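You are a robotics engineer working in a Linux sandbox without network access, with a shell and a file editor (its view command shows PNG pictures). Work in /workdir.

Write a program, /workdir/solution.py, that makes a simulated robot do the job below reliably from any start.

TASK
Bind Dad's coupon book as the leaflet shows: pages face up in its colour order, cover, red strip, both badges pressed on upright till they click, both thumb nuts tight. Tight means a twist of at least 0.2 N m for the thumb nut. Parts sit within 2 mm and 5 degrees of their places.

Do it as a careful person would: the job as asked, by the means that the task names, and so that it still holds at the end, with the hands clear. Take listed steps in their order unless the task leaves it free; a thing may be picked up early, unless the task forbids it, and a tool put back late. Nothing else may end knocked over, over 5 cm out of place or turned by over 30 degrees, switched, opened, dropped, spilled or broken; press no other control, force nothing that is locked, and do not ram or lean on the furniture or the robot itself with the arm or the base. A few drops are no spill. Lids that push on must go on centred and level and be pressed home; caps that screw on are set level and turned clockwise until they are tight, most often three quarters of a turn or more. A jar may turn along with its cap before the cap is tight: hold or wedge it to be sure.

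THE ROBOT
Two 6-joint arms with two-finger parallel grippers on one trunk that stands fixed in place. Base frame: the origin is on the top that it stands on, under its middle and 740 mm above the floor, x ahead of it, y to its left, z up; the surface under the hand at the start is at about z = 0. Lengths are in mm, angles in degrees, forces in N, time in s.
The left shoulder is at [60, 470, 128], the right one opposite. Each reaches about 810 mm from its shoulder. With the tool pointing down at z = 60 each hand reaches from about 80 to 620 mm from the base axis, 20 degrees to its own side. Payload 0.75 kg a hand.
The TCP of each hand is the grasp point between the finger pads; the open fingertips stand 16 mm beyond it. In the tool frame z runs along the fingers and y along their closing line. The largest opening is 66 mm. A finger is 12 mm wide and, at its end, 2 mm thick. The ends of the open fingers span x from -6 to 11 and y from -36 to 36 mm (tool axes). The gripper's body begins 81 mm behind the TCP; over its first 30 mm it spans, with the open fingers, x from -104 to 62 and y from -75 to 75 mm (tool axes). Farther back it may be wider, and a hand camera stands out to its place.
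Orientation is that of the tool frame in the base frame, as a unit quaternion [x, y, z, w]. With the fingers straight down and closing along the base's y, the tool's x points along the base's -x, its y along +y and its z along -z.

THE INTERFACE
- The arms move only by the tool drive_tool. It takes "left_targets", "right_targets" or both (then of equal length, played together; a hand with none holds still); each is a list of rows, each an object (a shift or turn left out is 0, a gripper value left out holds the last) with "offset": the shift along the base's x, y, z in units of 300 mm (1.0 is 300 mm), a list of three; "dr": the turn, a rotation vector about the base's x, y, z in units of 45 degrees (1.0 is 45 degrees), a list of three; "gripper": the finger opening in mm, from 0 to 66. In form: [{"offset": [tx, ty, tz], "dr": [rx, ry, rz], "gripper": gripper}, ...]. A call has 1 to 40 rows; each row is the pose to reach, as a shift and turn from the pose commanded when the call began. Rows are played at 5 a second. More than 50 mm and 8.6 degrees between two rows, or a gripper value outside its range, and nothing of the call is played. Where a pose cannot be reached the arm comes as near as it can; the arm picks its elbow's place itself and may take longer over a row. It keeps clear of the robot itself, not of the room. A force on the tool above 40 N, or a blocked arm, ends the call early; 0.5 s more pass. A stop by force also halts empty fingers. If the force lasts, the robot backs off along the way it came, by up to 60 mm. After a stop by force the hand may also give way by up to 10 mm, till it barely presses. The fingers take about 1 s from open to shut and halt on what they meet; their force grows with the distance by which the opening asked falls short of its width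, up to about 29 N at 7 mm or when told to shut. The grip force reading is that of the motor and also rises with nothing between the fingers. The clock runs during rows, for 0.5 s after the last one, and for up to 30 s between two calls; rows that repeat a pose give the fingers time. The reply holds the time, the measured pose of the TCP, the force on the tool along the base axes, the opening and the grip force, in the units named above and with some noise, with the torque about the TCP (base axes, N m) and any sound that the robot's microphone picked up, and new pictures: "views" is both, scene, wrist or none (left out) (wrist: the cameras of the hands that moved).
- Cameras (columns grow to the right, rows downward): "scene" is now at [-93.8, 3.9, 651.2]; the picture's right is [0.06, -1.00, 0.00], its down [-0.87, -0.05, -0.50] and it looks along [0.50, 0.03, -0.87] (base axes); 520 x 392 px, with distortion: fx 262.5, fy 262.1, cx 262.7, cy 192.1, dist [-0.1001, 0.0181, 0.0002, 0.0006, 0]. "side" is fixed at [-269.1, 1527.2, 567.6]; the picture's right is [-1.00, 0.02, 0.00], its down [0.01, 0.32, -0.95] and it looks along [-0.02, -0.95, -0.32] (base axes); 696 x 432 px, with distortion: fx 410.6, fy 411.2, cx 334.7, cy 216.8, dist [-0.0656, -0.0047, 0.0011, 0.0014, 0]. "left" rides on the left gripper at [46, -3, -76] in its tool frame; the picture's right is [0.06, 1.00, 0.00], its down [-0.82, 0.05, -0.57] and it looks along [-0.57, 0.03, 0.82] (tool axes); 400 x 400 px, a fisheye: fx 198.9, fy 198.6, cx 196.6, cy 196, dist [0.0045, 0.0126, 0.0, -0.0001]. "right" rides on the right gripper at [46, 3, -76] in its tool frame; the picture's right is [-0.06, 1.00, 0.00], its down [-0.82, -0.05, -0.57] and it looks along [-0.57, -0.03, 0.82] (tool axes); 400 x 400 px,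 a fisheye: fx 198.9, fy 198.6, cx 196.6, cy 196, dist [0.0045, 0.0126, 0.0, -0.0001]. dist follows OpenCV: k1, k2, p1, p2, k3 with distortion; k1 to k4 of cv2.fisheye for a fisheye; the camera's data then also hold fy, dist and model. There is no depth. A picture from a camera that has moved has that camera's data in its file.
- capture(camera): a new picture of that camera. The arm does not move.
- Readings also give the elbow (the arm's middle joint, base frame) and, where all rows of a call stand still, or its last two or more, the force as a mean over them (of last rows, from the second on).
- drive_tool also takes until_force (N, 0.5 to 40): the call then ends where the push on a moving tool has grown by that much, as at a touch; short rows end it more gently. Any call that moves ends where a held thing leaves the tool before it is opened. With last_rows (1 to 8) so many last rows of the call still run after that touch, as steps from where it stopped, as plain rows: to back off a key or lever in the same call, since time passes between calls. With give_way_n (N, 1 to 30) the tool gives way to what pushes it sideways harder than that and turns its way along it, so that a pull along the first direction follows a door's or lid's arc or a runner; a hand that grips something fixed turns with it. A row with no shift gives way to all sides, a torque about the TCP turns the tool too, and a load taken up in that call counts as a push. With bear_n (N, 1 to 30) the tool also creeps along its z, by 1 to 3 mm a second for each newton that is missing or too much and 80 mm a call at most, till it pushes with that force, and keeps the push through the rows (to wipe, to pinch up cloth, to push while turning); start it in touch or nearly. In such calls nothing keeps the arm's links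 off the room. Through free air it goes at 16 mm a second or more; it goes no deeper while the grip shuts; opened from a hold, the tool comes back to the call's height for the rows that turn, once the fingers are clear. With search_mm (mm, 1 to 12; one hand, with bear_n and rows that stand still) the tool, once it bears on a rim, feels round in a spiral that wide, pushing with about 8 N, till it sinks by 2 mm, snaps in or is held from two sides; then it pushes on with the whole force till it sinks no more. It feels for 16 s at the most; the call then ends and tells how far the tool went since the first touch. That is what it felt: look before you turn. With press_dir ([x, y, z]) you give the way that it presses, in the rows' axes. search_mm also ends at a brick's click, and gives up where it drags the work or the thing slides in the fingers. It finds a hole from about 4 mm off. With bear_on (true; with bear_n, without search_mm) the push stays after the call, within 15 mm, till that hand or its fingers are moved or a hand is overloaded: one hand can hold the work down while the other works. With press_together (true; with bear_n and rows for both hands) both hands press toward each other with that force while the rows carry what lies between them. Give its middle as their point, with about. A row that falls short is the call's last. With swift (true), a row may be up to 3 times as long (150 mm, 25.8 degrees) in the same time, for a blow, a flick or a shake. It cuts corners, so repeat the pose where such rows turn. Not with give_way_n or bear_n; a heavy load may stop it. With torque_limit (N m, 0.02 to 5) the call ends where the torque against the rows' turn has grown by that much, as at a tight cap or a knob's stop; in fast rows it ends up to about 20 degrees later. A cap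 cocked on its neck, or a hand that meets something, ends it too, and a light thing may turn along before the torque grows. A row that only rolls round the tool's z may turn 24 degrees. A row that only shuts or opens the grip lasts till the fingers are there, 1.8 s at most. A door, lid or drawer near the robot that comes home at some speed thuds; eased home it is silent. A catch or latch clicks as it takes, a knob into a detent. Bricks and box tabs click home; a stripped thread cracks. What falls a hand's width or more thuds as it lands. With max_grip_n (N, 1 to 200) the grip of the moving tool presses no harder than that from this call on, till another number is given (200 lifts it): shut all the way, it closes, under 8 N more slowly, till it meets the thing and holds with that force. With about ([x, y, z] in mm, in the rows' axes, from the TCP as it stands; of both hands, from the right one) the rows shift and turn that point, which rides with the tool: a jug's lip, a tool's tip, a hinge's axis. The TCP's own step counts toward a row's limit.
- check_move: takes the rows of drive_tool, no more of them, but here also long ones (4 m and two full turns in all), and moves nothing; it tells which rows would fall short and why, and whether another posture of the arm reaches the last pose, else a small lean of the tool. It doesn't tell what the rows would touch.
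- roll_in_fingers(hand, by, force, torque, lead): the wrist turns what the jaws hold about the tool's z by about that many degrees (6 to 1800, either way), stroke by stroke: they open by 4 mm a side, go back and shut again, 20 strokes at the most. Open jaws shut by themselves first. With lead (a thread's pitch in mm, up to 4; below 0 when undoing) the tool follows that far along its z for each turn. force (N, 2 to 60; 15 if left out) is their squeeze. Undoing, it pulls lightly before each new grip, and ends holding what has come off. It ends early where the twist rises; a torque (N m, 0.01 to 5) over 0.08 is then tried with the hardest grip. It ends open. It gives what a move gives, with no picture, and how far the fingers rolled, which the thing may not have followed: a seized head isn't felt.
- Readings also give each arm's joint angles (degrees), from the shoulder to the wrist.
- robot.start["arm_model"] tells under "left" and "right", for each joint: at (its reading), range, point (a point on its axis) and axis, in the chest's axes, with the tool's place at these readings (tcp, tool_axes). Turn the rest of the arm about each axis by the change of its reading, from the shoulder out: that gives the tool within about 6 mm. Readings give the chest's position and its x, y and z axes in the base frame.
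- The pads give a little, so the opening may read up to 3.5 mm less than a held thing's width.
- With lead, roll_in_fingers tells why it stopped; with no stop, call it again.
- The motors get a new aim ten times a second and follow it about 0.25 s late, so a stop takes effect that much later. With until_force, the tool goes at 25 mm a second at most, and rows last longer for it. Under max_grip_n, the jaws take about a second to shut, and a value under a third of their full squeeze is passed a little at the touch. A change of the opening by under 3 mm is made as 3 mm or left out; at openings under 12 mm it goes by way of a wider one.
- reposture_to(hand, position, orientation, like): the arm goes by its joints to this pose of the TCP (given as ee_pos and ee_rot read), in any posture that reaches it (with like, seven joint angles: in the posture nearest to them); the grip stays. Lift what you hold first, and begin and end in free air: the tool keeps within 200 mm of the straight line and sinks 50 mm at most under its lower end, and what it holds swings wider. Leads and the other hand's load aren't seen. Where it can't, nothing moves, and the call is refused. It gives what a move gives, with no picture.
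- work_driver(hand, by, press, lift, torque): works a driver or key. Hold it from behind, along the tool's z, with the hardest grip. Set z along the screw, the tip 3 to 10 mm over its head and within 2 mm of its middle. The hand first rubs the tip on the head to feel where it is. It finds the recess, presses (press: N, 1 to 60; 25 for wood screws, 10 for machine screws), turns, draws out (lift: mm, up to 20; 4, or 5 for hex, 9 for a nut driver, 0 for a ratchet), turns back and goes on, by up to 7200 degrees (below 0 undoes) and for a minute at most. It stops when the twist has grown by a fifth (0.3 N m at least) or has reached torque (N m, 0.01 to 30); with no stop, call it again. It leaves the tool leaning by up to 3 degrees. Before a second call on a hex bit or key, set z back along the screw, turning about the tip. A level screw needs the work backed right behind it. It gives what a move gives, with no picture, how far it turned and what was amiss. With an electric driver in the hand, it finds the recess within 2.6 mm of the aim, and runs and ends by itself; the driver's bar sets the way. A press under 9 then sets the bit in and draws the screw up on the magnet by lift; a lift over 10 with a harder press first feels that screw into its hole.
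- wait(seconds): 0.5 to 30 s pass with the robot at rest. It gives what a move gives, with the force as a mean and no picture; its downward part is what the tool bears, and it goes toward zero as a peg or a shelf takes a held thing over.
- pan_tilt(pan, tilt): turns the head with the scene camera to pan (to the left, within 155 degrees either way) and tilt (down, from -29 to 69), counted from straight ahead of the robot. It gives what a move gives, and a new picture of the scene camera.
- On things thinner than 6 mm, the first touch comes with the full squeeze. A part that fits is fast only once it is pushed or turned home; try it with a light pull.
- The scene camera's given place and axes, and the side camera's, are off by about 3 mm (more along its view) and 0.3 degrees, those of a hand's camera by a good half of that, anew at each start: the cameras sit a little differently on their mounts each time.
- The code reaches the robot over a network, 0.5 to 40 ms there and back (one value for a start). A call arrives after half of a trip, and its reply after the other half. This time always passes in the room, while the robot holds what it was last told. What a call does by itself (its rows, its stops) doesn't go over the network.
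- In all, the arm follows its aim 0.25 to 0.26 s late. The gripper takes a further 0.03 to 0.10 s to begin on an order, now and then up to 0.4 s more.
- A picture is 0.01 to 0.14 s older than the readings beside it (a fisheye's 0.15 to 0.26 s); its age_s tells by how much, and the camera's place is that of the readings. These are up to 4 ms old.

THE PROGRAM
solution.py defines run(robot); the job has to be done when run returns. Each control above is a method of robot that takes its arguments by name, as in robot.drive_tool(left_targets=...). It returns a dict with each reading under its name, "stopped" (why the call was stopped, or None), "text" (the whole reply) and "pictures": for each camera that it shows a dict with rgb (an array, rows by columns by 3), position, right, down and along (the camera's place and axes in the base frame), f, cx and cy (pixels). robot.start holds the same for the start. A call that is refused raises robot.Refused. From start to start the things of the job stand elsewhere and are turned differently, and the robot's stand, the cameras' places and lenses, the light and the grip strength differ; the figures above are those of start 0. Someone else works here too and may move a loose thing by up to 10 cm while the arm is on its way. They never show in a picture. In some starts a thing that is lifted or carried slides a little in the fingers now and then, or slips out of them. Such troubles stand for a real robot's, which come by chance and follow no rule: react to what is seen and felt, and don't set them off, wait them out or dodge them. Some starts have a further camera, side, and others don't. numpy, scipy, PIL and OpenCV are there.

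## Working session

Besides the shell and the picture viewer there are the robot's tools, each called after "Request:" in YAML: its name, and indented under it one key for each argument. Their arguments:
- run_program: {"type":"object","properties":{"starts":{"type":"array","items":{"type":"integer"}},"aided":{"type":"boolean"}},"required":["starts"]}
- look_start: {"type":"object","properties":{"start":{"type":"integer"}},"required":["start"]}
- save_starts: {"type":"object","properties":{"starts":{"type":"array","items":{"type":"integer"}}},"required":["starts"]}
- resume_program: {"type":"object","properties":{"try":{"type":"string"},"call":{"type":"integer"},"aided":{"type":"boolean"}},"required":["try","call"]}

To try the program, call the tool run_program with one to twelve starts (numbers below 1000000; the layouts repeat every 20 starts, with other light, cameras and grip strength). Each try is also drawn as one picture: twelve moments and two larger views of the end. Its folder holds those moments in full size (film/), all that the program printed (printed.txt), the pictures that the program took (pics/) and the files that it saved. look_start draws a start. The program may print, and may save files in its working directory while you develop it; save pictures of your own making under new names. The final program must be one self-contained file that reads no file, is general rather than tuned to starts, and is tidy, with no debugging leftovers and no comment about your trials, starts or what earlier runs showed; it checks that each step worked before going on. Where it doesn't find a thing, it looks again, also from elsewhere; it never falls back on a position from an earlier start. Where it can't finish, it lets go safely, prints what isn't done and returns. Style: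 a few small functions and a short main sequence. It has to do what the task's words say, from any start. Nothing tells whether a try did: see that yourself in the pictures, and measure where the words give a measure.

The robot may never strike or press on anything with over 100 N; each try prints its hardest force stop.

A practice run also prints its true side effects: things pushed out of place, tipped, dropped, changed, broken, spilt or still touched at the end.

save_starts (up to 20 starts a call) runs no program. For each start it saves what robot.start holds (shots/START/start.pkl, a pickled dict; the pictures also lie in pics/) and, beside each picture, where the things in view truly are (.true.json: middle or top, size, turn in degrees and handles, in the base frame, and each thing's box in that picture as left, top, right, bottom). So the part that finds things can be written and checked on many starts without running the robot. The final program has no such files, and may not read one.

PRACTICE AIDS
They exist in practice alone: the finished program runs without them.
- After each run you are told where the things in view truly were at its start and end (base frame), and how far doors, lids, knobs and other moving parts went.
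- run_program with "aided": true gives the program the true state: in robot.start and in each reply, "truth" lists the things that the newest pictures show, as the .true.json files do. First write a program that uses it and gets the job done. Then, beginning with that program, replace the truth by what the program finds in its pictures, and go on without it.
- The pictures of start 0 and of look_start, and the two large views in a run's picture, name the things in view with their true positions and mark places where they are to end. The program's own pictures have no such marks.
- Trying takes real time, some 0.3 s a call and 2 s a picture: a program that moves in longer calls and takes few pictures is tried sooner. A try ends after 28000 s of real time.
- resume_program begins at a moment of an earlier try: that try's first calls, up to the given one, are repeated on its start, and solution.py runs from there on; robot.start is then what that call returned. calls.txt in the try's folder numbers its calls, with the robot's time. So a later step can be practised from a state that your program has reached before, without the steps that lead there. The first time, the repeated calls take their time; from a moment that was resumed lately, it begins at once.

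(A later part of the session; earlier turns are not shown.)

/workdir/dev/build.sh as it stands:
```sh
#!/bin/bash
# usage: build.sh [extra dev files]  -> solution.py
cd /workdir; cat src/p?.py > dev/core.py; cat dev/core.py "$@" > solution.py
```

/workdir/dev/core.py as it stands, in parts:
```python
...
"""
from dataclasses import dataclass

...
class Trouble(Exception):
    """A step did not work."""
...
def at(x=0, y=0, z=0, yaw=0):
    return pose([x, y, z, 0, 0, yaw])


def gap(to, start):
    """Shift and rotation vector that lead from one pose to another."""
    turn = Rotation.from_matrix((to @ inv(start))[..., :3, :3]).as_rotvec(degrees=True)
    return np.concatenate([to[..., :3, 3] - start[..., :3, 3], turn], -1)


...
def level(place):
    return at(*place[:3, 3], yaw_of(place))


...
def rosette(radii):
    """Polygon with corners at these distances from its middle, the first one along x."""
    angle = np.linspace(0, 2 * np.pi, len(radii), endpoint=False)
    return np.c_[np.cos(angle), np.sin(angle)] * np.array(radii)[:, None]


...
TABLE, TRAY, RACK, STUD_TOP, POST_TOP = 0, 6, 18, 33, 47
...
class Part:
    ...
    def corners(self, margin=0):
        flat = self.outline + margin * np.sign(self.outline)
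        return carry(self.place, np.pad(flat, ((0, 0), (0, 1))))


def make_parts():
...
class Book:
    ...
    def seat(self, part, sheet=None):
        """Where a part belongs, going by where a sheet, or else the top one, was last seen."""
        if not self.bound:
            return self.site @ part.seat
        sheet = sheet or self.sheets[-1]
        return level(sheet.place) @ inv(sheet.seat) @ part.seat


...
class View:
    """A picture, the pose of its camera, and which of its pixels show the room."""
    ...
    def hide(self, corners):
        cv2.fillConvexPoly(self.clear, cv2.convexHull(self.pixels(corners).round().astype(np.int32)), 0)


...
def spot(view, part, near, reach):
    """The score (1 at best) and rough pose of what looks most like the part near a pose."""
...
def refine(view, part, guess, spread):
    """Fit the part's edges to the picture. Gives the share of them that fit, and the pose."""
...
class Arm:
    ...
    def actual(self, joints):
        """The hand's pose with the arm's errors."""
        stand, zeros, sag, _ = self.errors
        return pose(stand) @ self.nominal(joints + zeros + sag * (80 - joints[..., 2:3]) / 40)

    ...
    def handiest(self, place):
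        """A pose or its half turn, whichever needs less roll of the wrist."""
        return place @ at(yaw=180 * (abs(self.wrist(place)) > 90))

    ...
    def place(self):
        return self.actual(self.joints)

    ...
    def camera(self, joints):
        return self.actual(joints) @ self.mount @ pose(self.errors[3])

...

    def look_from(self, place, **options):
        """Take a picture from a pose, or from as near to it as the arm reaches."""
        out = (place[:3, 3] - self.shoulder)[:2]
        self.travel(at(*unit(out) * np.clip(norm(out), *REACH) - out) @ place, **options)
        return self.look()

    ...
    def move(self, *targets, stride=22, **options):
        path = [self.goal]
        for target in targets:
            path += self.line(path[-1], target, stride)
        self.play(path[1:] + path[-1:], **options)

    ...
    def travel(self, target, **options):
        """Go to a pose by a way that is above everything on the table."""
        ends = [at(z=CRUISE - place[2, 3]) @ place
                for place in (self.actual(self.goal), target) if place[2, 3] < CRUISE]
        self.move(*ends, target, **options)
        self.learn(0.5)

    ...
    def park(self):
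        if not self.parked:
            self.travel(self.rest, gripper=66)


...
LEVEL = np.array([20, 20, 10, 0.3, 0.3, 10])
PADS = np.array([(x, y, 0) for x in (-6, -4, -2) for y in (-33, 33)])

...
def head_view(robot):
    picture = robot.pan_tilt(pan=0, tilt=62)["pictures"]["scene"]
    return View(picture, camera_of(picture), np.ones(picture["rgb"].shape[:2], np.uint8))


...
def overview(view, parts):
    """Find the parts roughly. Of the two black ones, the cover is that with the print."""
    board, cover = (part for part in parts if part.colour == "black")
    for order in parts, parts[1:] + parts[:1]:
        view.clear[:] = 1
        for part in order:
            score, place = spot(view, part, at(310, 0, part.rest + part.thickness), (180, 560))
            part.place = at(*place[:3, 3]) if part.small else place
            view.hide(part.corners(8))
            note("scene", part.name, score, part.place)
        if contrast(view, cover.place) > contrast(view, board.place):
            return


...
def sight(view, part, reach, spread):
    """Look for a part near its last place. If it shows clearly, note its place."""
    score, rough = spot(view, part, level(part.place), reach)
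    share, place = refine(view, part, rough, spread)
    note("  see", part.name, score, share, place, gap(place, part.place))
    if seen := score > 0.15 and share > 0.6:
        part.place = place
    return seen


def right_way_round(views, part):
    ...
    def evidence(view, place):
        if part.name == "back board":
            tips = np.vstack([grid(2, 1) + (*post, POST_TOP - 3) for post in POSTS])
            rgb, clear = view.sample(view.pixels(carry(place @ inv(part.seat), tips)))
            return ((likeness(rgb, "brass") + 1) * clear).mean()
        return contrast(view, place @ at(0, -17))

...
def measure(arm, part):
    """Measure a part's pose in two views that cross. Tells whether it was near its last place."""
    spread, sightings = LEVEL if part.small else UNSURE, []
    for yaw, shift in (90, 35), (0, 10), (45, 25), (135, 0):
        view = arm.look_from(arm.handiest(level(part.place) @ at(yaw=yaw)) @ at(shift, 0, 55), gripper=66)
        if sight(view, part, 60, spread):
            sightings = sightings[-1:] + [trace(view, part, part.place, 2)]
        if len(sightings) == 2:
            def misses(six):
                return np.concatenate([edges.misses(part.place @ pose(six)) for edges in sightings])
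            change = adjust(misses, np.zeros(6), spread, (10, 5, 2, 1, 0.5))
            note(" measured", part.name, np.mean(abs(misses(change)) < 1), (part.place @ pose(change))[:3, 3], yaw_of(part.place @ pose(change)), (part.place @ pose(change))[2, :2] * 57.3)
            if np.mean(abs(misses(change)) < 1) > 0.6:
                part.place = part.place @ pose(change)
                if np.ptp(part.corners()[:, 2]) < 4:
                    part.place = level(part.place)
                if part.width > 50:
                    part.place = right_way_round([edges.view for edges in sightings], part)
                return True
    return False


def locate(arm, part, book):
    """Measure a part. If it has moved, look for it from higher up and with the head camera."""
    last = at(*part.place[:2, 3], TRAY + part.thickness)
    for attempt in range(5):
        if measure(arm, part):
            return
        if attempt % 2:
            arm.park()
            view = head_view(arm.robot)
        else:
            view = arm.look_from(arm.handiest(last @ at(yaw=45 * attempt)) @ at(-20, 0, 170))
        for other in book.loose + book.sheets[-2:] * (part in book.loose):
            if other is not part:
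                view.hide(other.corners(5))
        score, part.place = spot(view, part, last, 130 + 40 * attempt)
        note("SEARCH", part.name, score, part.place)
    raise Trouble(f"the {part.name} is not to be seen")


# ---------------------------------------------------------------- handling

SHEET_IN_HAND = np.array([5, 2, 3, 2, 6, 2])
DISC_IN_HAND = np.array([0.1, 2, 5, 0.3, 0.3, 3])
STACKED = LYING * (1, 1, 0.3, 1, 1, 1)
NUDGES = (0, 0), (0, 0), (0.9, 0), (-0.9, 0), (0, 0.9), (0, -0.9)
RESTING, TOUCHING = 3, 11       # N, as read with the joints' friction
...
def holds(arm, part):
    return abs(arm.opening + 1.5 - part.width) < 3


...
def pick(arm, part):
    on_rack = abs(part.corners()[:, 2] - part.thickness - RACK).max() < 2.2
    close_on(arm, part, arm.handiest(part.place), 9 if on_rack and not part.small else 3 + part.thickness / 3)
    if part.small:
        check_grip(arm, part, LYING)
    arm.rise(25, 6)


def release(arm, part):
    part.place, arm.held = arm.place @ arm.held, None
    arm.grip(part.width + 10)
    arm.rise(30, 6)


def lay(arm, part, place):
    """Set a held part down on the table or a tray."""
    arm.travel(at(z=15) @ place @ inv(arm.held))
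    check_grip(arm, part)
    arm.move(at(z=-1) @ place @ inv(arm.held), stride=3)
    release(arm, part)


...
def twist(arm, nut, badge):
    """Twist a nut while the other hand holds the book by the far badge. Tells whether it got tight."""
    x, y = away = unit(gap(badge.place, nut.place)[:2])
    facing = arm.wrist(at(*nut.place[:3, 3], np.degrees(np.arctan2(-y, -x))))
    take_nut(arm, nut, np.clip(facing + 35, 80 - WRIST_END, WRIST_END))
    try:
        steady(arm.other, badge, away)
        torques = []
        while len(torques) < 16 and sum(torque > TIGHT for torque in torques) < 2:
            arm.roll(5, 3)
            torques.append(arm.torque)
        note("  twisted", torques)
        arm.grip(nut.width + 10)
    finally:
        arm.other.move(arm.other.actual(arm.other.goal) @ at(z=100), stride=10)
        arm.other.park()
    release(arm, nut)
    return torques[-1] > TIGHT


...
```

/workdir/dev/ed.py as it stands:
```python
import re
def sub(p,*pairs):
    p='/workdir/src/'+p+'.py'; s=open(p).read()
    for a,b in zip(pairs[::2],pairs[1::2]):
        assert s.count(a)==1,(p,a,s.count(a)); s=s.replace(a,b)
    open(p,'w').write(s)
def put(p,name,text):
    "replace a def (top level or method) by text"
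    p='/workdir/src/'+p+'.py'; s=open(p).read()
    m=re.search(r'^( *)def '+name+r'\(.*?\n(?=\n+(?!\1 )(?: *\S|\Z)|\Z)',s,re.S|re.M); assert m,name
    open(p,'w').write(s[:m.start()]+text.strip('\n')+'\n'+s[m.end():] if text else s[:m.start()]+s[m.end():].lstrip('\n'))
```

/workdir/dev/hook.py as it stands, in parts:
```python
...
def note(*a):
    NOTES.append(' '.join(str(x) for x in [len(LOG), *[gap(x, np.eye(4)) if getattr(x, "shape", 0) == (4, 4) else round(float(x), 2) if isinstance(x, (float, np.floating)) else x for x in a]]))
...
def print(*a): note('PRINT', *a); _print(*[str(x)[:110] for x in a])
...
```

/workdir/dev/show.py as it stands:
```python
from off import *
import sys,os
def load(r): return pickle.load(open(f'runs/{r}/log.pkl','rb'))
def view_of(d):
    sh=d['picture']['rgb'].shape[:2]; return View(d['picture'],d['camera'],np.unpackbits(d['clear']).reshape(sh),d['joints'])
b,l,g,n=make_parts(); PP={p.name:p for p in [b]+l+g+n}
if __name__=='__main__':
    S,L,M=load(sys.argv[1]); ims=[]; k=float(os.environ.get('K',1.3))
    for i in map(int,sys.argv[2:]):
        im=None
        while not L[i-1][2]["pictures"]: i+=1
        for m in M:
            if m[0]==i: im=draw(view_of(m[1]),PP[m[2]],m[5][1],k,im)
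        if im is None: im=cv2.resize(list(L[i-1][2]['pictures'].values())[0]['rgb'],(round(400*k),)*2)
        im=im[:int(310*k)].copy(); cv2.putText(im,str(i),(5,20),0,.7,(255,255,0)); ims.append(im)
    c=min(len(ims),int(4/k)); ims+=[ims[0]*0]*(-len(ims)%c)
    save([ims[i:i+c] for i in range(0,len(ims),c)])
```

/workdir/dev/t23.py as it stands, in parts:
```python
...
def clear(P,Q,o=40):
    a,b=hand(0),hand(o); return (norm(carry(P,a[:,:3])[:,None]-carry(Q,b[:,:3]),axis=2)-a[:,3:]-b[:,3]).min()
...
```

```bash
cd /workdir; grep -v -E "settle|sink|bear|held|see .* nut" runs/027_start9/notes.txt | cut -c1-200 | head -90
```

```text
0 CHECKPOINT 11
0 ===== first thumb nut right 1156.7
4  measured first thumb nut 0.99 [ 175.8  -251.71   12.46] 0.14 [-0.01 -0.  ]
4  SEATED? first thumb nut [-105.73 -242.02  -36.09   -0.     -0.   -177.94]
12  gripped first thumb nut 23.0 [-0.23  0.87  7.87  0.07 -0.04 -0.44]
16   see strip 0.81 0.99 [236.99  -6.05  34.53  -0.03  -0.   177.83] [ 0.44  2.13 -0.02 -0.01 -0.   -0.24]
25  PROBE first thumb nut [ 0.69  1.57 -1.    0.43 -0.44  0.26]
28   see strip 0.82 1.0 [237.18  -5.82  34.61  -0.02  -0.   177.97] [0.18 0.23 0.08 0.   0.01 0.14]
36  PROBE first thumb nut [ 0.75  0.58 -1.05  0.21 -0.09  0.14]
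39   see strip 0.82 1.0 [237.25  -5.39  34.66  -0.01  -0.01 178.14] [0.07 0.42 0.05 0.   0.01 0.17]
47  PROBE first thumb nut [ 0.94  1.17 -1.13  0.44 -0.33  0.06]
50   see strip 0.81 1.0 [237.37  -4.84  34.63  -0.02  -0.02 178.27] [ 0.12  0.56 -0.03  0.   -0.    0.13]
56  PROBE first thumb nut [ 0.78  0.82 -0.79  0.21 -0.2   0.09]
59   see strip 0.82 1.0 [237.73  -5.02  34.65  -0.02  -0.01 178.33] [ 0.36 -0.18  0.02 -0.01 -0.    0.07]
67  PROBE first thumb nut [ 2.96  1.27 -1.1   0.33 -0.44  0.11]
70   see strip 0.82 1.0 [238.18  -4.65  34.64  -0.02  -0.   178.44] [ 0.45  0.37 -0.01 -0.   -0.    0.11]
77  PROBE first thumb nut [ 0.64 -0.56 -6.97 -0.13 -0.09  0.11]
86  measured first thumb nut 1.0 [283.48  -5.26  52.11] -95.59 [0.01 0.  ]
86  SEATED? first thumb nut [ 0.31  0.61  3.48  0.    0.   85.97]
95  gripped first thumb nut 24.6 [-0.91  0.28  8.12 -0.18  0.07 34.55]
97   rolled [283.24  -8.03  41.41] [-4.2, -9.5, 8.9] 0.04 165.63
108  gripped first thumb nut 24.4 [  0.56  -0.98   6.28   0.05   0.51 130.45]
110   rolled [283.86  -7.81  42.52] [-4.4, -8.6, 5.5] 0.04 165.84
121  gripped first thumb nut 24.6 [  1.09   0.06   7.02  -0.09   0.22 130.42]
123   rolled [283.86 -10.84  42.3 ] [-3.6, -7.7, 8.3] -0.02 165.29
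133  gripped first thumb nut 24.6 [  1.23  -0.25   6.2   -0.23   0.37 130.68]
135   rolled [284.09 -11.33  42.19] [3.3, 7.1, 9.6] 0.02 165.6
148  gripped first thumb nut 23.1 [ -0.01   0.1    6.69  -0.24  -0.19 130.44]
150   rolled [283.31 -14.4   41.46] [-1.8, -5.0, 7.9] 0.02 165.76
161  gripped first thumb nut 24.6 [  0.02  -0.65   6.23  -0.23   0.1  130.85]
163   rolled [283.16 -16.78  39.84] [-3.2, -7.1, 7.5] 0.02 165.64
174  gripped first thumb nut 24.6 [  0.39   0.6    6.79  -0.1   -0.03 130.87]
176 STOPPED stopped in row 11 (right hand): the torque grew by the amount asked; the commanded pose is now the measured one
176   rolled [281.88 -19.6   39.83] [-2.9, -5.7, -0.6] -0.18 -31.04
181   see heart badge 0.75 1.0 [186.4   24.51  37.56  -0.    -0.   -92.82] [ 2.07 -4.18  0.04 -0.   -0.   -1.7 ]
183   see heart badge 0.71 1.0 [186.13  25.62  35.38  -0.01  -0.01 -93.04] [-0.27  1.11 -2.18 -0.01  0.   -0.22]
183  measured heart badge 1.0 [186.17  24.63  38.58] -92.91 [ 0.03 -0.01]
191  gripped first thumb nut 23.2 [ -1.04   0.91   7.16  -0.07   0.25 -11.01]
193   see heart badge 0.61 1.0 [186.81  20.84  42.26  -0.2    0.06 -93.  ] [ 0.64 -3.79  3.68 -0.08  0.16 -0.09]
196   steadied [   0.19   -2.91    1.26   14.51  -53.65 -132.89] [ 80.85  12.28 122.02 -71.66  20.3  -85.2 ]
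204   twisted [0.26, 0.26, 0.28, 0.3, 0.3, 0.42, 0.35, 0.44]
209 CHECKPOINT 12
209 ===== second thumb nut right 1634.1
213  measured second thumb nut 0.95 [ 347.32 -166.14   20.25] -1.19 [-0. -0.]
213  SEATED? second thumb nut [ 154.12 -162.71  -28.39   -0.     -0.   -179.63]
221  gripped second thumb nut 24.8 [ 1.05  0.79  8.1   0.06 -0.09 -0.52]
225   see strip 0.68 0.9 [236.9  -13.43  34.56  -0.    -0.01 174.4 ] [-1.28 -8.78 -0.07  0.    0.01 -4.04]
232  PROBE second thumb nut [ 0.32 -0.81 -7.27 -0.1  -0.16 -0.17]
241  measured second thumb nut 1.0 [191.68  -8.72  53.3 ] -90.69 [-0. -0.]
241  SEATED? second thumb nut [-0.44  0.32  4.73  0.    0.   94.91]
249  gripped second thumb nut 23.1 [-0.66  0.1   7.39  0.42  0.05 29.43]
251   rolled [191.89  -9.96  43.26] [0.3, 2.0, 9.2] 0.08 165.47
262  gripped second thumb nut 24.5 [ -0.25  -0.52   6.74   0.53  -0.2  122.36]
264   rolled [191.67 -13.83  41.93] [0.1, -0.7, 8.6] 0.06 165.38
276  gripped second thumb nut 24.4 [  0.12  -0.62   8.72  -0.17  -0.03 121.18]
278   rolled [191.99 -14.96  38.69] [-2.1, -5.5, 7.0] 0.07 165.59
290  gripped second thumb nut 24.5 [ -0.54  -0.43   8.51  -0.03   0.11 120.09]
292   rolled [191.6  -18.65  38.65] [1.9, 4.6, 10.5] 0.06 165.8
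303  gripped second thumb nut 24.6 [ -0.57  -0.54   7.08  -0.18  -0.17 120.1 ]
305   rolled [191.67 -20.96  39.55] [-0.5, 0.1, 9.4] 0.08 165.37
316  gripped second thumb nut 24.6 [ -0.93  -0.33   6.85  -0.17   0.12 121.11]
318   rolled [191.32 -22.78  38.62] [-1.4, -7.3, 7.8] 0.05 165.83
328  gripped second thumb nut 24.6 [ -1.23  -0.31   5.71   0.1    0.25 120.23]
330 STOPPED stopped in row 15 (right hand): the torque grew by the amount asked; the commanded pose is now the measured one
330   rolled [192.34 -24.08  39.81] [-1.2, -5.1, -2.1] -0.08 23.09
335   see star badge 0.71 1.0 [294.95  -7.66  38.6    0.     0.01 -99.05] [  3.74 -27.74   1.53   0.     0.    -5.07]
337   see star badge 0.73 1.0 [294.56  -7.53  39.67  -0.    -0.   -99.67] [-0.38  0.13  1.07 -0.01 -0.   -0.61]
337  measured star badge 1.0 [294.7   -7.45  39.5 ] -99.52 [ 0.   -0.01]
345  gripped second thumb nut 23.7 [  0.41   0.35   6.27   0.45   0.51 137.03]
347   see star badge 0.71 1.0 [ 292.71  -10.65   39.11    0.2     0.16 -100.18] [-1.99 -3.21 -0.39  0.22 -0.04 -0.66]
350   steadied [  0.41  -1.82   2.35  24.97  49.93 137.35] [47.4  39.28 75.19 46.42 71.4  77.99]
353   twisted [0.31, 0.37, 0.43]
358 PRINT The book is bound.
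```

```bash
cd /workdir; cat > dev/nt.py <<'EOF'
import pickle,sys
S,L,M=pickle.load(open(f'runs/{sys.argv[1]}/log.pkl','rb'))
for i in range(int(sys.argv[2]),int(sys.argv[3])+1):
    n,kw,r=L[i-1]; h='left' if 'left_targets' in kw else 'right'
    T=r.get('truth',[])
    b=[(t['centre'],t['yaw'],t['tilt']) for t in T if 'strip' in t['name']]; nut=[(t['centre'],t['yaw']) for t in T if 'nut' in t['name'] and t['centre'][2]>30]
    print(i,h[0],'ROLL' if 'torque_limit' in kw else '',r[h+'_ft_force'],r[h+'_torque'][2],r[h+'_joint angles'][6],r[h+'_opening'],b,nut)
EOF
python3 dev/nt.py 027_start9 175 178;python3 dev/nt.py 027_start9 190 209; python3 dev/nt.py 027_start9 330 331; python3 dev/nt.py 027_start9 344 358; python3 dev/show.py 027_start9 16 25 193 347
```

```text
175 r  [4.2, 8.9, 14.4] -0.03 -164.1 24.6 [([242.0, -13.0, 31.0], 174.0, 0)] [([286.0, -19.0, 41.0], -124.0)]
176 r ROLL [-2.9, -5.7, -0.6] -0.18 -31.0 23.0 [([240.0, -13.0, 31.0], 174.0, 0)] [([285.0, -19.0, 41.0], 118.0)]
177 r  [4.9, 8.9, 9.9] -0.01 -31.5 23.0 [([241.0, -13.0, 31.0], 175.0, 0)] [([286.0, -18.0, 41.0], 118.0)]
178 r  [-1.2, -4.0, -1.3] 0.01 -31.5 36.0 [([241.0, -13.0, 31.0], 175.0, 0)] [([286.0, -18.0, 41.0], 118.0)]
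190 r  [-0.1, 3.7, 4.6] -0.05 53.8 40.0 [([241.0, -13.0, 31.0], 175.0, 0)] [([286.0, -18.0, 41.0], 118.0)]
191 r  [1.5, 3.8, 4.8] -0.13 54.3 23.2 [([241.0, -14.0, 31.0], 175.0, 0)] [([286.0, -19.0, 41.0], 119.0)]
192 l  [-1.9, 7.2, 1.2] 0.24 -93.9 65.9 [([241.0, -14.0, 31.0], 175.0, 0)] [([286.0, -19.0, 41.0], 119.0)]
193 l  [-1.6, 7.9, 2.7] 0.24 -93.9 65.9 [([241.0, -14.0, 31.0], 175.0, 0)] [([286.0, -19.0, 41.0], 119.0)]
194 l  [-1.0, 8.1, 3.2] 0.21 -93.6 0.0 [([241.0, -14.0, 31.0], 175.0, 0)] [([286.0, -19.0, 41.0], 119.0)]
195 l  [-1.8, 4.4, 17.2] 0.23 -85.1 0.0 [([241.0, -14.0, 31.0], 175.0, 0)] [([286.0, -19.0, 41.0], 119.0)]
196 l  [-1.6, 6.8, 10.5] -0.07 -85.1 0.0 [([241.0, -14.0, 31.0], 175.0, 0)] [([286.0, -19.0, 41.0], 119.0)]
197 r  [-0.3, -2.8, 2.4] 0.26 57.7 23.0 [([241.0, -15.0, 31.0], 175.0, 0)] [([286.0, -19.0, 41.0], 118.0)]
198 r  [-4.8, -10.9, 1.6] 0.26 62.4 23.0 [([241.0, -15.0, 31.0], 175.0, 0)] [([286.0, -19.0, 41.0], 114.0)]
199 r  [-5.9, -12.4, 2.1] 0.28 67.1 23.0 [([241.0, -15.0, 31.0], 175.0, 0)] [([286.0, -19.0, 41.0], 110.0)]
200 r  [-6.0, -12.2, 1.8] 0.3 72.1 23.0 [([241.0, -15.0, 31.0], 175.0, 0)] [([286.0, -19.0, 41.0], 105.0)]
201 r  [-6.4, -14.4, 2.2] 0.3 77.0 23.1 [([241.0, -15.0, 31.0], 175.0, 0)] [([286.0, -19.0, 41.0], 101.0)]
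202 r  [-2.7, -6.9, 4.1] 0.42 81.4 23.1 [([241.0, -15.0, 31.0], 175.0, 0)] [([286.0, -19.0, 41.0], 97.0)]
203 r  [-5.4, -14.7, 0.8] 0.35 86.6 23.1 [([241.0, -15.0, 31.0], 175.0, 0)] [([286.0, -20.0, 41.0], 92.0)]
204 r  [-0.8, -5.1, 4.0] 0.44 91.3 23.1 [([241.0, -15.0, 31.0], 175.0, 0)] [([286.0, -20.0, 41.0], 87.0)]
205 r  [-3.9, -7.9, 0.4] 0.01 93.5 35.1 [([241.0, -15.0, 31.0], 175.0, 0)] [([286.0, -20.0, 41.0], 87.0)]
206 l  [0.8, -9.8, -3.3] -0.19 -105.2 0.0 [([241.0, -14.0, 31.0], 174.0, 0)] [([286.0, -19.0, 41.0], 87.0)]
207 l  [-7.2, -0.8, -5.2] -0.03 4.0 65.9 [([241.0, -14.0, 31.0], 174.0, 0)] [([286.0, -19.0, 41.0], 87.0)]
208 r  [-4.6, -8.2, -0.2] 0.06 93.5 35.1 [([241.0, -14.0, 31.0], 174.0, 0)] [([286.0, -19.0, 41.0], 87.0)]
209 r  [0.5, -0.3, -7.0] 0.03 93.9 35.1 [([241.0, -14.0, 31.0], 174.0, 0)] [([286.0, -19.0, 41.0], 87.0)]
330 r ROLL [-1.2, -5.1, -2.1] -0.08 23.2 23.1 [([240.0, -32.0, 31.0], 171.0, 0)] [([284.0, -40.0, 41.0], 84.0), ([195.0, -25.0, 41.0], -104.0)]
331 r  [0.1, -2.6, 12.0] 0.04 23.7 23.1 [([240.0, -32.0, 31.0], 171.0, 0)] [([284.0, -39.0, 41.0], 84.0), ([195.0, -25.0, 41.0], -104.0)]
344 r  [0.2, 2.9, 4.3] -0.03 -150.7 40.0 [([240.0, -32.0, 31.0], 171.0, 0)] [([284.0, -39.0, 41.0], 84.0), ([195.0, -25.0, 41.0], -104.0)]
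345 r  [1.0, 2.3, 4.4] 0.05 -150.8 23.7 [([240.0, -32.0, 31.0], 171.0, 0)] [([285.0, -39.0, 41.0], 84.0), ([196.0, -25.0, 41.0], -104.0)]
346 l  [3.4, -3.0, 1.1] -0.17 78.2 65.9 [([240.0, -32.0, 31.0], 171.0, 0)] [([284.0, -40.0, 41.0], 84.0), ([196.0, -25.0, 41.0], -105.0)]
347 l  [3.4, -3.5, 2.2] -0.19 78.2 65.9 [([240.0, -32.0, 31.0], 171.0, 0)] [([284.0, -40.0, 41.0], 84.0), ([196.0, -25.0, 41.0], -105.0)]
348 l  [-7.7, 10.6, 2.0] -0.27 79.6 0.0 [([240.0, -32.0, 31.0], 171.0, 0)] [([284.0, -40.0, 41.0], 84.0), ([196.0, -25.0, 41.0], -105.0)]
349 l  [-0.2, 2.5, 11.8] -0.19 78.0 0.0 [([240.0, -33.0, 31.0], 170.0, 0)] [([284.0, -41.0, 41.0], 83.0), ([196.0, -25.0, 41.0], -105.0)]
350 l  [0.6, 0.9, 11.8] -0.19 78.0 0.0 [([240.0, -33.0, 31.0], 170.0, 0)] [([284.0, -41.0, 41.0], 83.0), ([196.0, -25.0, 41.0], -105.0)]
351 r  [3.1, 6.3, 7.8] 0.31 -147.5 23.5 [([240.0, -33.0, 31.0], 170.0, 0)] [([284.0, -41.0, 41.0], 83.0), ([196.0, -25.0, 41.0], -109.0)]
352 r  [1.8, 6.6, 8.1] 0.37 -142.7 23.5 [([240.0, -33.0, 31.0], 170.0, 0)] [([284.0, -41.0, 41.0], 83.0), ([196.0, -25.0, 41.0], -113.0)]
353 r  [3.9, 9.9, 7.3] 0.43 -138.2 23.5 [([240.0, -33.0, 31.0], 170.0, 0)] [([284.0, -42.0, 41.0], 83.0), ([196.0, -25.0, 41.0], -118.0)]
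354 r  [0.3, 5.3, 3.4] 0.07 -135.5 35.6 [([240.0, -33.0, 31.0], 170.0, 0)] [([284.0, -42.0, 41.0], 82.0), ([196.0, -25.0, 41.0], -118.0)]
355 l  [-0.6, -1.9, -6.4] 0.18 80.5 0.0 [([241.0, -31.0, 31.0], 171.0, 0)] [([286.0, -38.0, 41.0], 84.0), ([197.0, -24.0, 41.0], -116.0)]
356 l  [0.9, -0.6, -5.2] 0.01 4.3 65.7 [([241.0, -31.0, 31.0], 171.0, 0)] [([286.0, -38.0, 41.0], 84.0), ([197.0, -24.0, 41.0], -116.0)]
357 r  [1.4, 4.1, 3.0] 0.04 -135.5 35.6 [([241.0, -31.0, 31.0], 171.0, 0)] [([286.0, -38.0, 41.0], 84.0), ([197.0, -24.0, 41.0], -116.0)]
358 r  [0.8, 1.9, -5.4] 0.06 -135.5 35.6 [([241.0, -31.0, 31.0], 171.0, 0)] [([286.0, -38.0, 41.0], 84.0), ([197.0, -24.0, 41.0], -116.0)]
16 r  [-6.2, -15.8, -1.7] -0.03 -16.6 23.0 [([241.0, -7.0, 31.0], 177.0, 0)] [([242.0, 40.0, 49.0], -159.0)]
17 r  [8.1, 18.3, -0.7] 0.01 67.4 23.0 [([241.0, -7.0, 31.0], 177.0, 0)] [([285.0, -7.0, 63.0], 110.0)]
18 r  [-1.0, -1.8, 3.0] 0.04 67.4 23.0 [([241.0, -7.0, 31.0], 177.0, 0)] [([285.0, -7.0, 56.0], 110.0)]
19 r  [0.2, 1.1, 5.0] 0.0 67.2 23.0 [([241.0, -7.0, 31.0], 177.0, 0)] [([286.0, -6.0, 54.0], 110.0)]
20 r  [0.4, -0.4, 3.0] 0.02 67.3 23.0 [([241.0, -7.0, 31.0], 177.0, 0)] [([286.0, -9.0, 56.0], 110.0)]
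21 r  [0.8, 3.6, 3.6] -0.07 67.3 23.0 [([241.0, -7.0, 31.0], 177.0, 0)] [([284.0, -8.0, 55.0], 110.0)]
22 r  [0.9, 3.7, 4.0] -0.04 67.2 23.0 [([241.0, -7.0, 31.0], 177.0, 0)] [([284.0, -8.0, 56.0], 110.0)]
23 r  [0.9, 0.4, 3.6] -0.07 67.1 23.0 [([241.0, -7.0, 31.0], 177.0, 0)] [([284.0, -9.0, 55.0], 110.0)]
24 r  [2.9, 4.8, 14.7] -0.05 67.1 23.0 [([241.0, -7.0, 31.0], 177.0, 0)] [([285.0, -7.0, 54.0], 110.0)]
25 r  [2.4, 4.6, 13.8] -0.04 67.1 23.0 [([241.0, -7.0, 31.0], 178.0, 0)] [([285.0, -7.0, 54.0], 110.0)]
```

View /workdir/v/a.png

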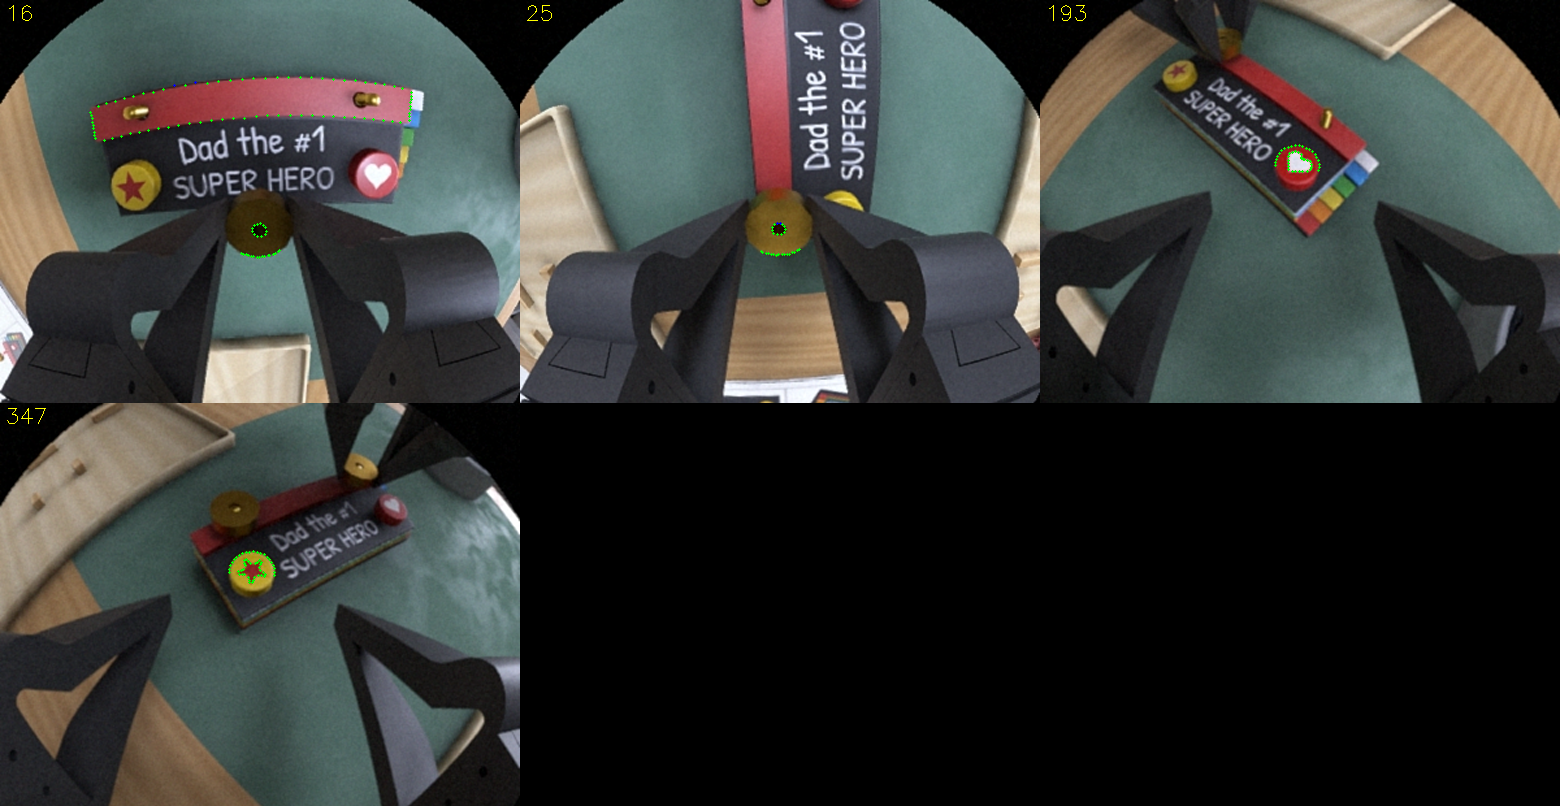

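```bash
cd /workdir; cat > dev/t24.py <<'EOF'
import pickle,sys; sys.path.insert(0,'dev')
from core import *
np.set_printoptions(precision=2,suppress=True,linewidth=200)
b,l,ba,nu=make_parts(); P={p.name:p for p in [b,*l,*ba,*nu]}
for run in sys.argv[1:]:
    S,L,F=pickle.load(open(f'runs/{run}/log.pkl','rb'))
    probes={int(x.split()[0]):x.strip() for x in open(f'runs/{run}/notes.txt') if 'PROBE' in x and 'nut' in x}
    for c,v,name,guess,spread,out in F:
        if name=='strip': strip=out[1]
        if c in probes and 'nut' in name:
            view=View(v['picture'],v['camera'],np.unpackbits(v['clear']).reshape(400,400),v['joints'])
            P[name].place=out[1]; view.hide(P[name].corners(1))
            s,p=refine(view,P['strip'],level(strip),np.array([2,2,.3,.3,.3,1]))
            print(probes[c],round(s,2),gap(p,strip),[gap(p@at(x),strip@at(x))[:2] for x in (-45,45)])
EOF
python3 dev/t24.py 027_start9 026_start9 025_start9
```

```text
Traceback (most recent call last):
  File "/workdir/dev/t24.py", line 2, in <module>
    from core import *
  File "/workdir/dev/core.py", line 13, in <module>
    from scipy.spatial.transform import Rotation
  File "scipy/spatial/_ckdtree.pyx", line 11, in init scipy.spatial._ckdtree
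  File "/workdir/dev/nt.py", line 3, in <module>
    for i in range(int(sys.argv[2]),int(sys.argv[3])+1):
                   ~~~^^^^^^^^^^^^^
ValueError: invalid literal for int() with base 10: '026_start9'
```

```bash
cd /workdir; mv dev/nt.py dev/nutt.py; rm -rf dev/__pycache__/nt.*; python3 dev/t24.py 027_start9 026_start9 025_start9
```

```text
25  PROBE first thumb nut [ 0.69  1.57 -1.    0.43 -0.44  0.26] 0.95 [ 0.01  0.3  -0.04 -0.    0.    0.04] [array([0.01, 0.33]), array([0.01, 0.27])]
36  PROBE first thumb nut [ 0.75  0.58 -1.05  0.21 -0.09  0.14] 0.97 [ 0.01  0.13 -0.04 -0.    0.01 -0.01] [array([0.  , 0.13]), array([0.01, 0.14])]
47  PROBE first thumb nut [ 0.94  1.17 -1.13  0.44 -0.33  0.06] 0.92 [ 0.01  0.22 -0.03 -0.   -0.   -0.19] [array([0.  , 0.07]), array([0.01, 0.37])]
56  PROBE first thumb nut [ 0.78  0.82 -0.79  0.21 -0.2   0.09] 0.92 [-0.   -0.14 -0.03 -0.01 -0.   -0.02] [array([-0.  , -0.16]), array([-0.  , -0.13])]
67  PROBE first thumb nut [ 2.96  1.27 -1.1   0.33 -0.44  0.11] 1.0 [ 0.01  0.33 -0.03 -0.    0.    0.  ] [array([0.01, 0.33]), array([0.01, 0.33])]
77  PROBE first thumb nut [ 0.64 -0.56 -6.97 -0.13 -0.09  0.11] 1.0 [-0.   -0.09 -0.03 -0.    0.01 -0.16] [array([-0.01, -0.22]), array([0.  , 0.03])]
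232  PROBE second thumb nut [ 0.32 -0.81 -7.27 -0.1  -0.16 -0.17] 0.75 [-0.41 -0.67  0.   -0.    0.01 -0.29] [array([-0.44, -0.9 ]), array([-0.39, -0.44])]
27  PROBE first thumb nut [ 0.54 -0.65 -7.49 -0.12  0.    0.06] 1.0 [ 0.01  0.14 -0.04 -0.    0.01  0.  ] [array([0.01, 0.15]), array([0.01, 0.14])]
247  PROBE second thumb nut [ 1.57 -1.02 -7.28  0.15 -0.16  0.36] 0.92 [ 0.15 -0.8  -0.02  0.    0.   -0.83] [array([ 0.02, -0.16]), array([ 0.27, -1.45])]
546  PROBE first thumb nut [ 0.67  0.85 -1.53  0.54 -0.26 -0.16] 0.97 [ 0.    0.03 -0.05 -0.01  0.02 -0.2 ] [array([-0.  , -0.13]), array([0.01, 0.19])]
558  PROBE first thumb nut [ 0.68  0.43 -1.99  0.2  -0.36  0.02] 0.97 [ 0.01  0.22 -0.04 -0.01 -0.   -0.01] [array([0.01, 0.21]), array([0.01, 0.22])]
566  PROBE first thumb nut [ 1.09 -0.97 -8.22  0.09 -0.25  0.09] 1.0 [ 0.    0.11 -0.05 -0.01  0.   -0.13] [array([0.  , 0.01]), array([0.01, 0.21])]
```

```bash
cd /workdir; PYTHONPATH=$PYTHONPATH:dev python3 - <<'EOF'
from ed import *
sub('p1','from dataclasses import','from contextlib import suppress\nfrom dataclasses import')
sub('p3','def look_from(self, place, **options):','def look_from(self, place):','- out) @ place, **options)','- out) @ place, gripper=66)','self.travel(self.rest, gripper=66)','self.travel(self.rest)',
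'"""Take a picture from a pose, or','"""Take a picture with open fingers from a pose, or')
sub('p4','spot(view, part, level(part.place), reach)','spot(view, part, part.place, reach)',
'''        view = arm.look_from(arm.handiest(level(part.place) @ at(yaw=yaw)) @ at(shift, 0, 55), gripper=66)
''','''        part.place = level(part.place)
        view = arm.look_from(arm.handiest(part.place @ at(yaw=yaw)) @ at(shift, 0, 55))
''','place @ at(0, -17))','place @ at(0, -17 - part.seat[1, 3]))','if part.width > 50:','if not part.small:',
'spot(view, part, at(310, 0, part.rest + part.thickness), (180, 560))','spot(view, part, at(*TABLE_MIDDLE, part.rest + part.thickness), TABLE_REACH)',
'PADS = np','TABLE_MIDDLE, TABLE_REACH = (310, 0), (180, 560)\nPADS = np')
put('p4','locate','''
def locate(arm, part, book):
    """Measure a part. If it has moved, look for it from higher up and with the head camera."""
    height = part.seat[2, 3] if part in book.bound else TRAY + part.thickness
    last = at(*part.place[:2, 3], height)
    others = book.loose if part in book.bound else book.loose + book.bound
    ruled_out = [other.corners(5) for other in others if other is not part]
    for attempt in range(6):
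        if measure(arm, part):
            return
        if attempt % 2:
            arm.park()
            view, near, reach = head_view(arm.robot), at(*TABLE_MIDDLE, height), np.add(TABLE_REACH, 60)
        else:
            view, near, reach = arm.look_from(arm.handiest(last @ at(z=170, yaw=30 * attempt))), last, 140
        for corners in ruled_out * (attempt != 2):
            view.hide(corners)
        score, part.place = spot(view, part, near, reach)
        note("SEARCH", part.name, score, part.place)
        ruled_out.append(part.corners())
    part.place = last
    raise Trouble(f"the {part.name} is not to be seen")
''')
sub('p5','NUDGES = (0, 0), (0, 0), (0.9, 0), (-0.9, 0), (0, 0.9), (0, -0.9)','NUDGES = np.vstack([(0, 0), rosette([0.6] * 3), -rosette([1] * 3), rosette([1.4] * 5)])',
'3 + part.thickness / 3)','6)',
'''        arm.other.move(arm.other.actual(arm.other.goal) @ at(z=100), stride=10)
''','''        arm.other.move(*(at(z=12) @ arm.other.place @ at(z=back) for back in (0, 100)), stride=10)
''')
put('p5','let_go','''
def let_go(arm, part, origin):
    """After trouble, lay back what the hand holds in the air, and get clear."""
    with suppress(Trouble):
        if arm.held is not None and holds(arm, part) and (arm.place @ arm.held)[2, 3] - part.thickness > 42:
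            lay(arm, part, origin)
    if arm.held is not None:
        release(arm, part)
''')
EOF
dev/build.sh dev/hook.py; python3 -c "import solution"; cp -r src old/src_028
```

```text
(no output)
```

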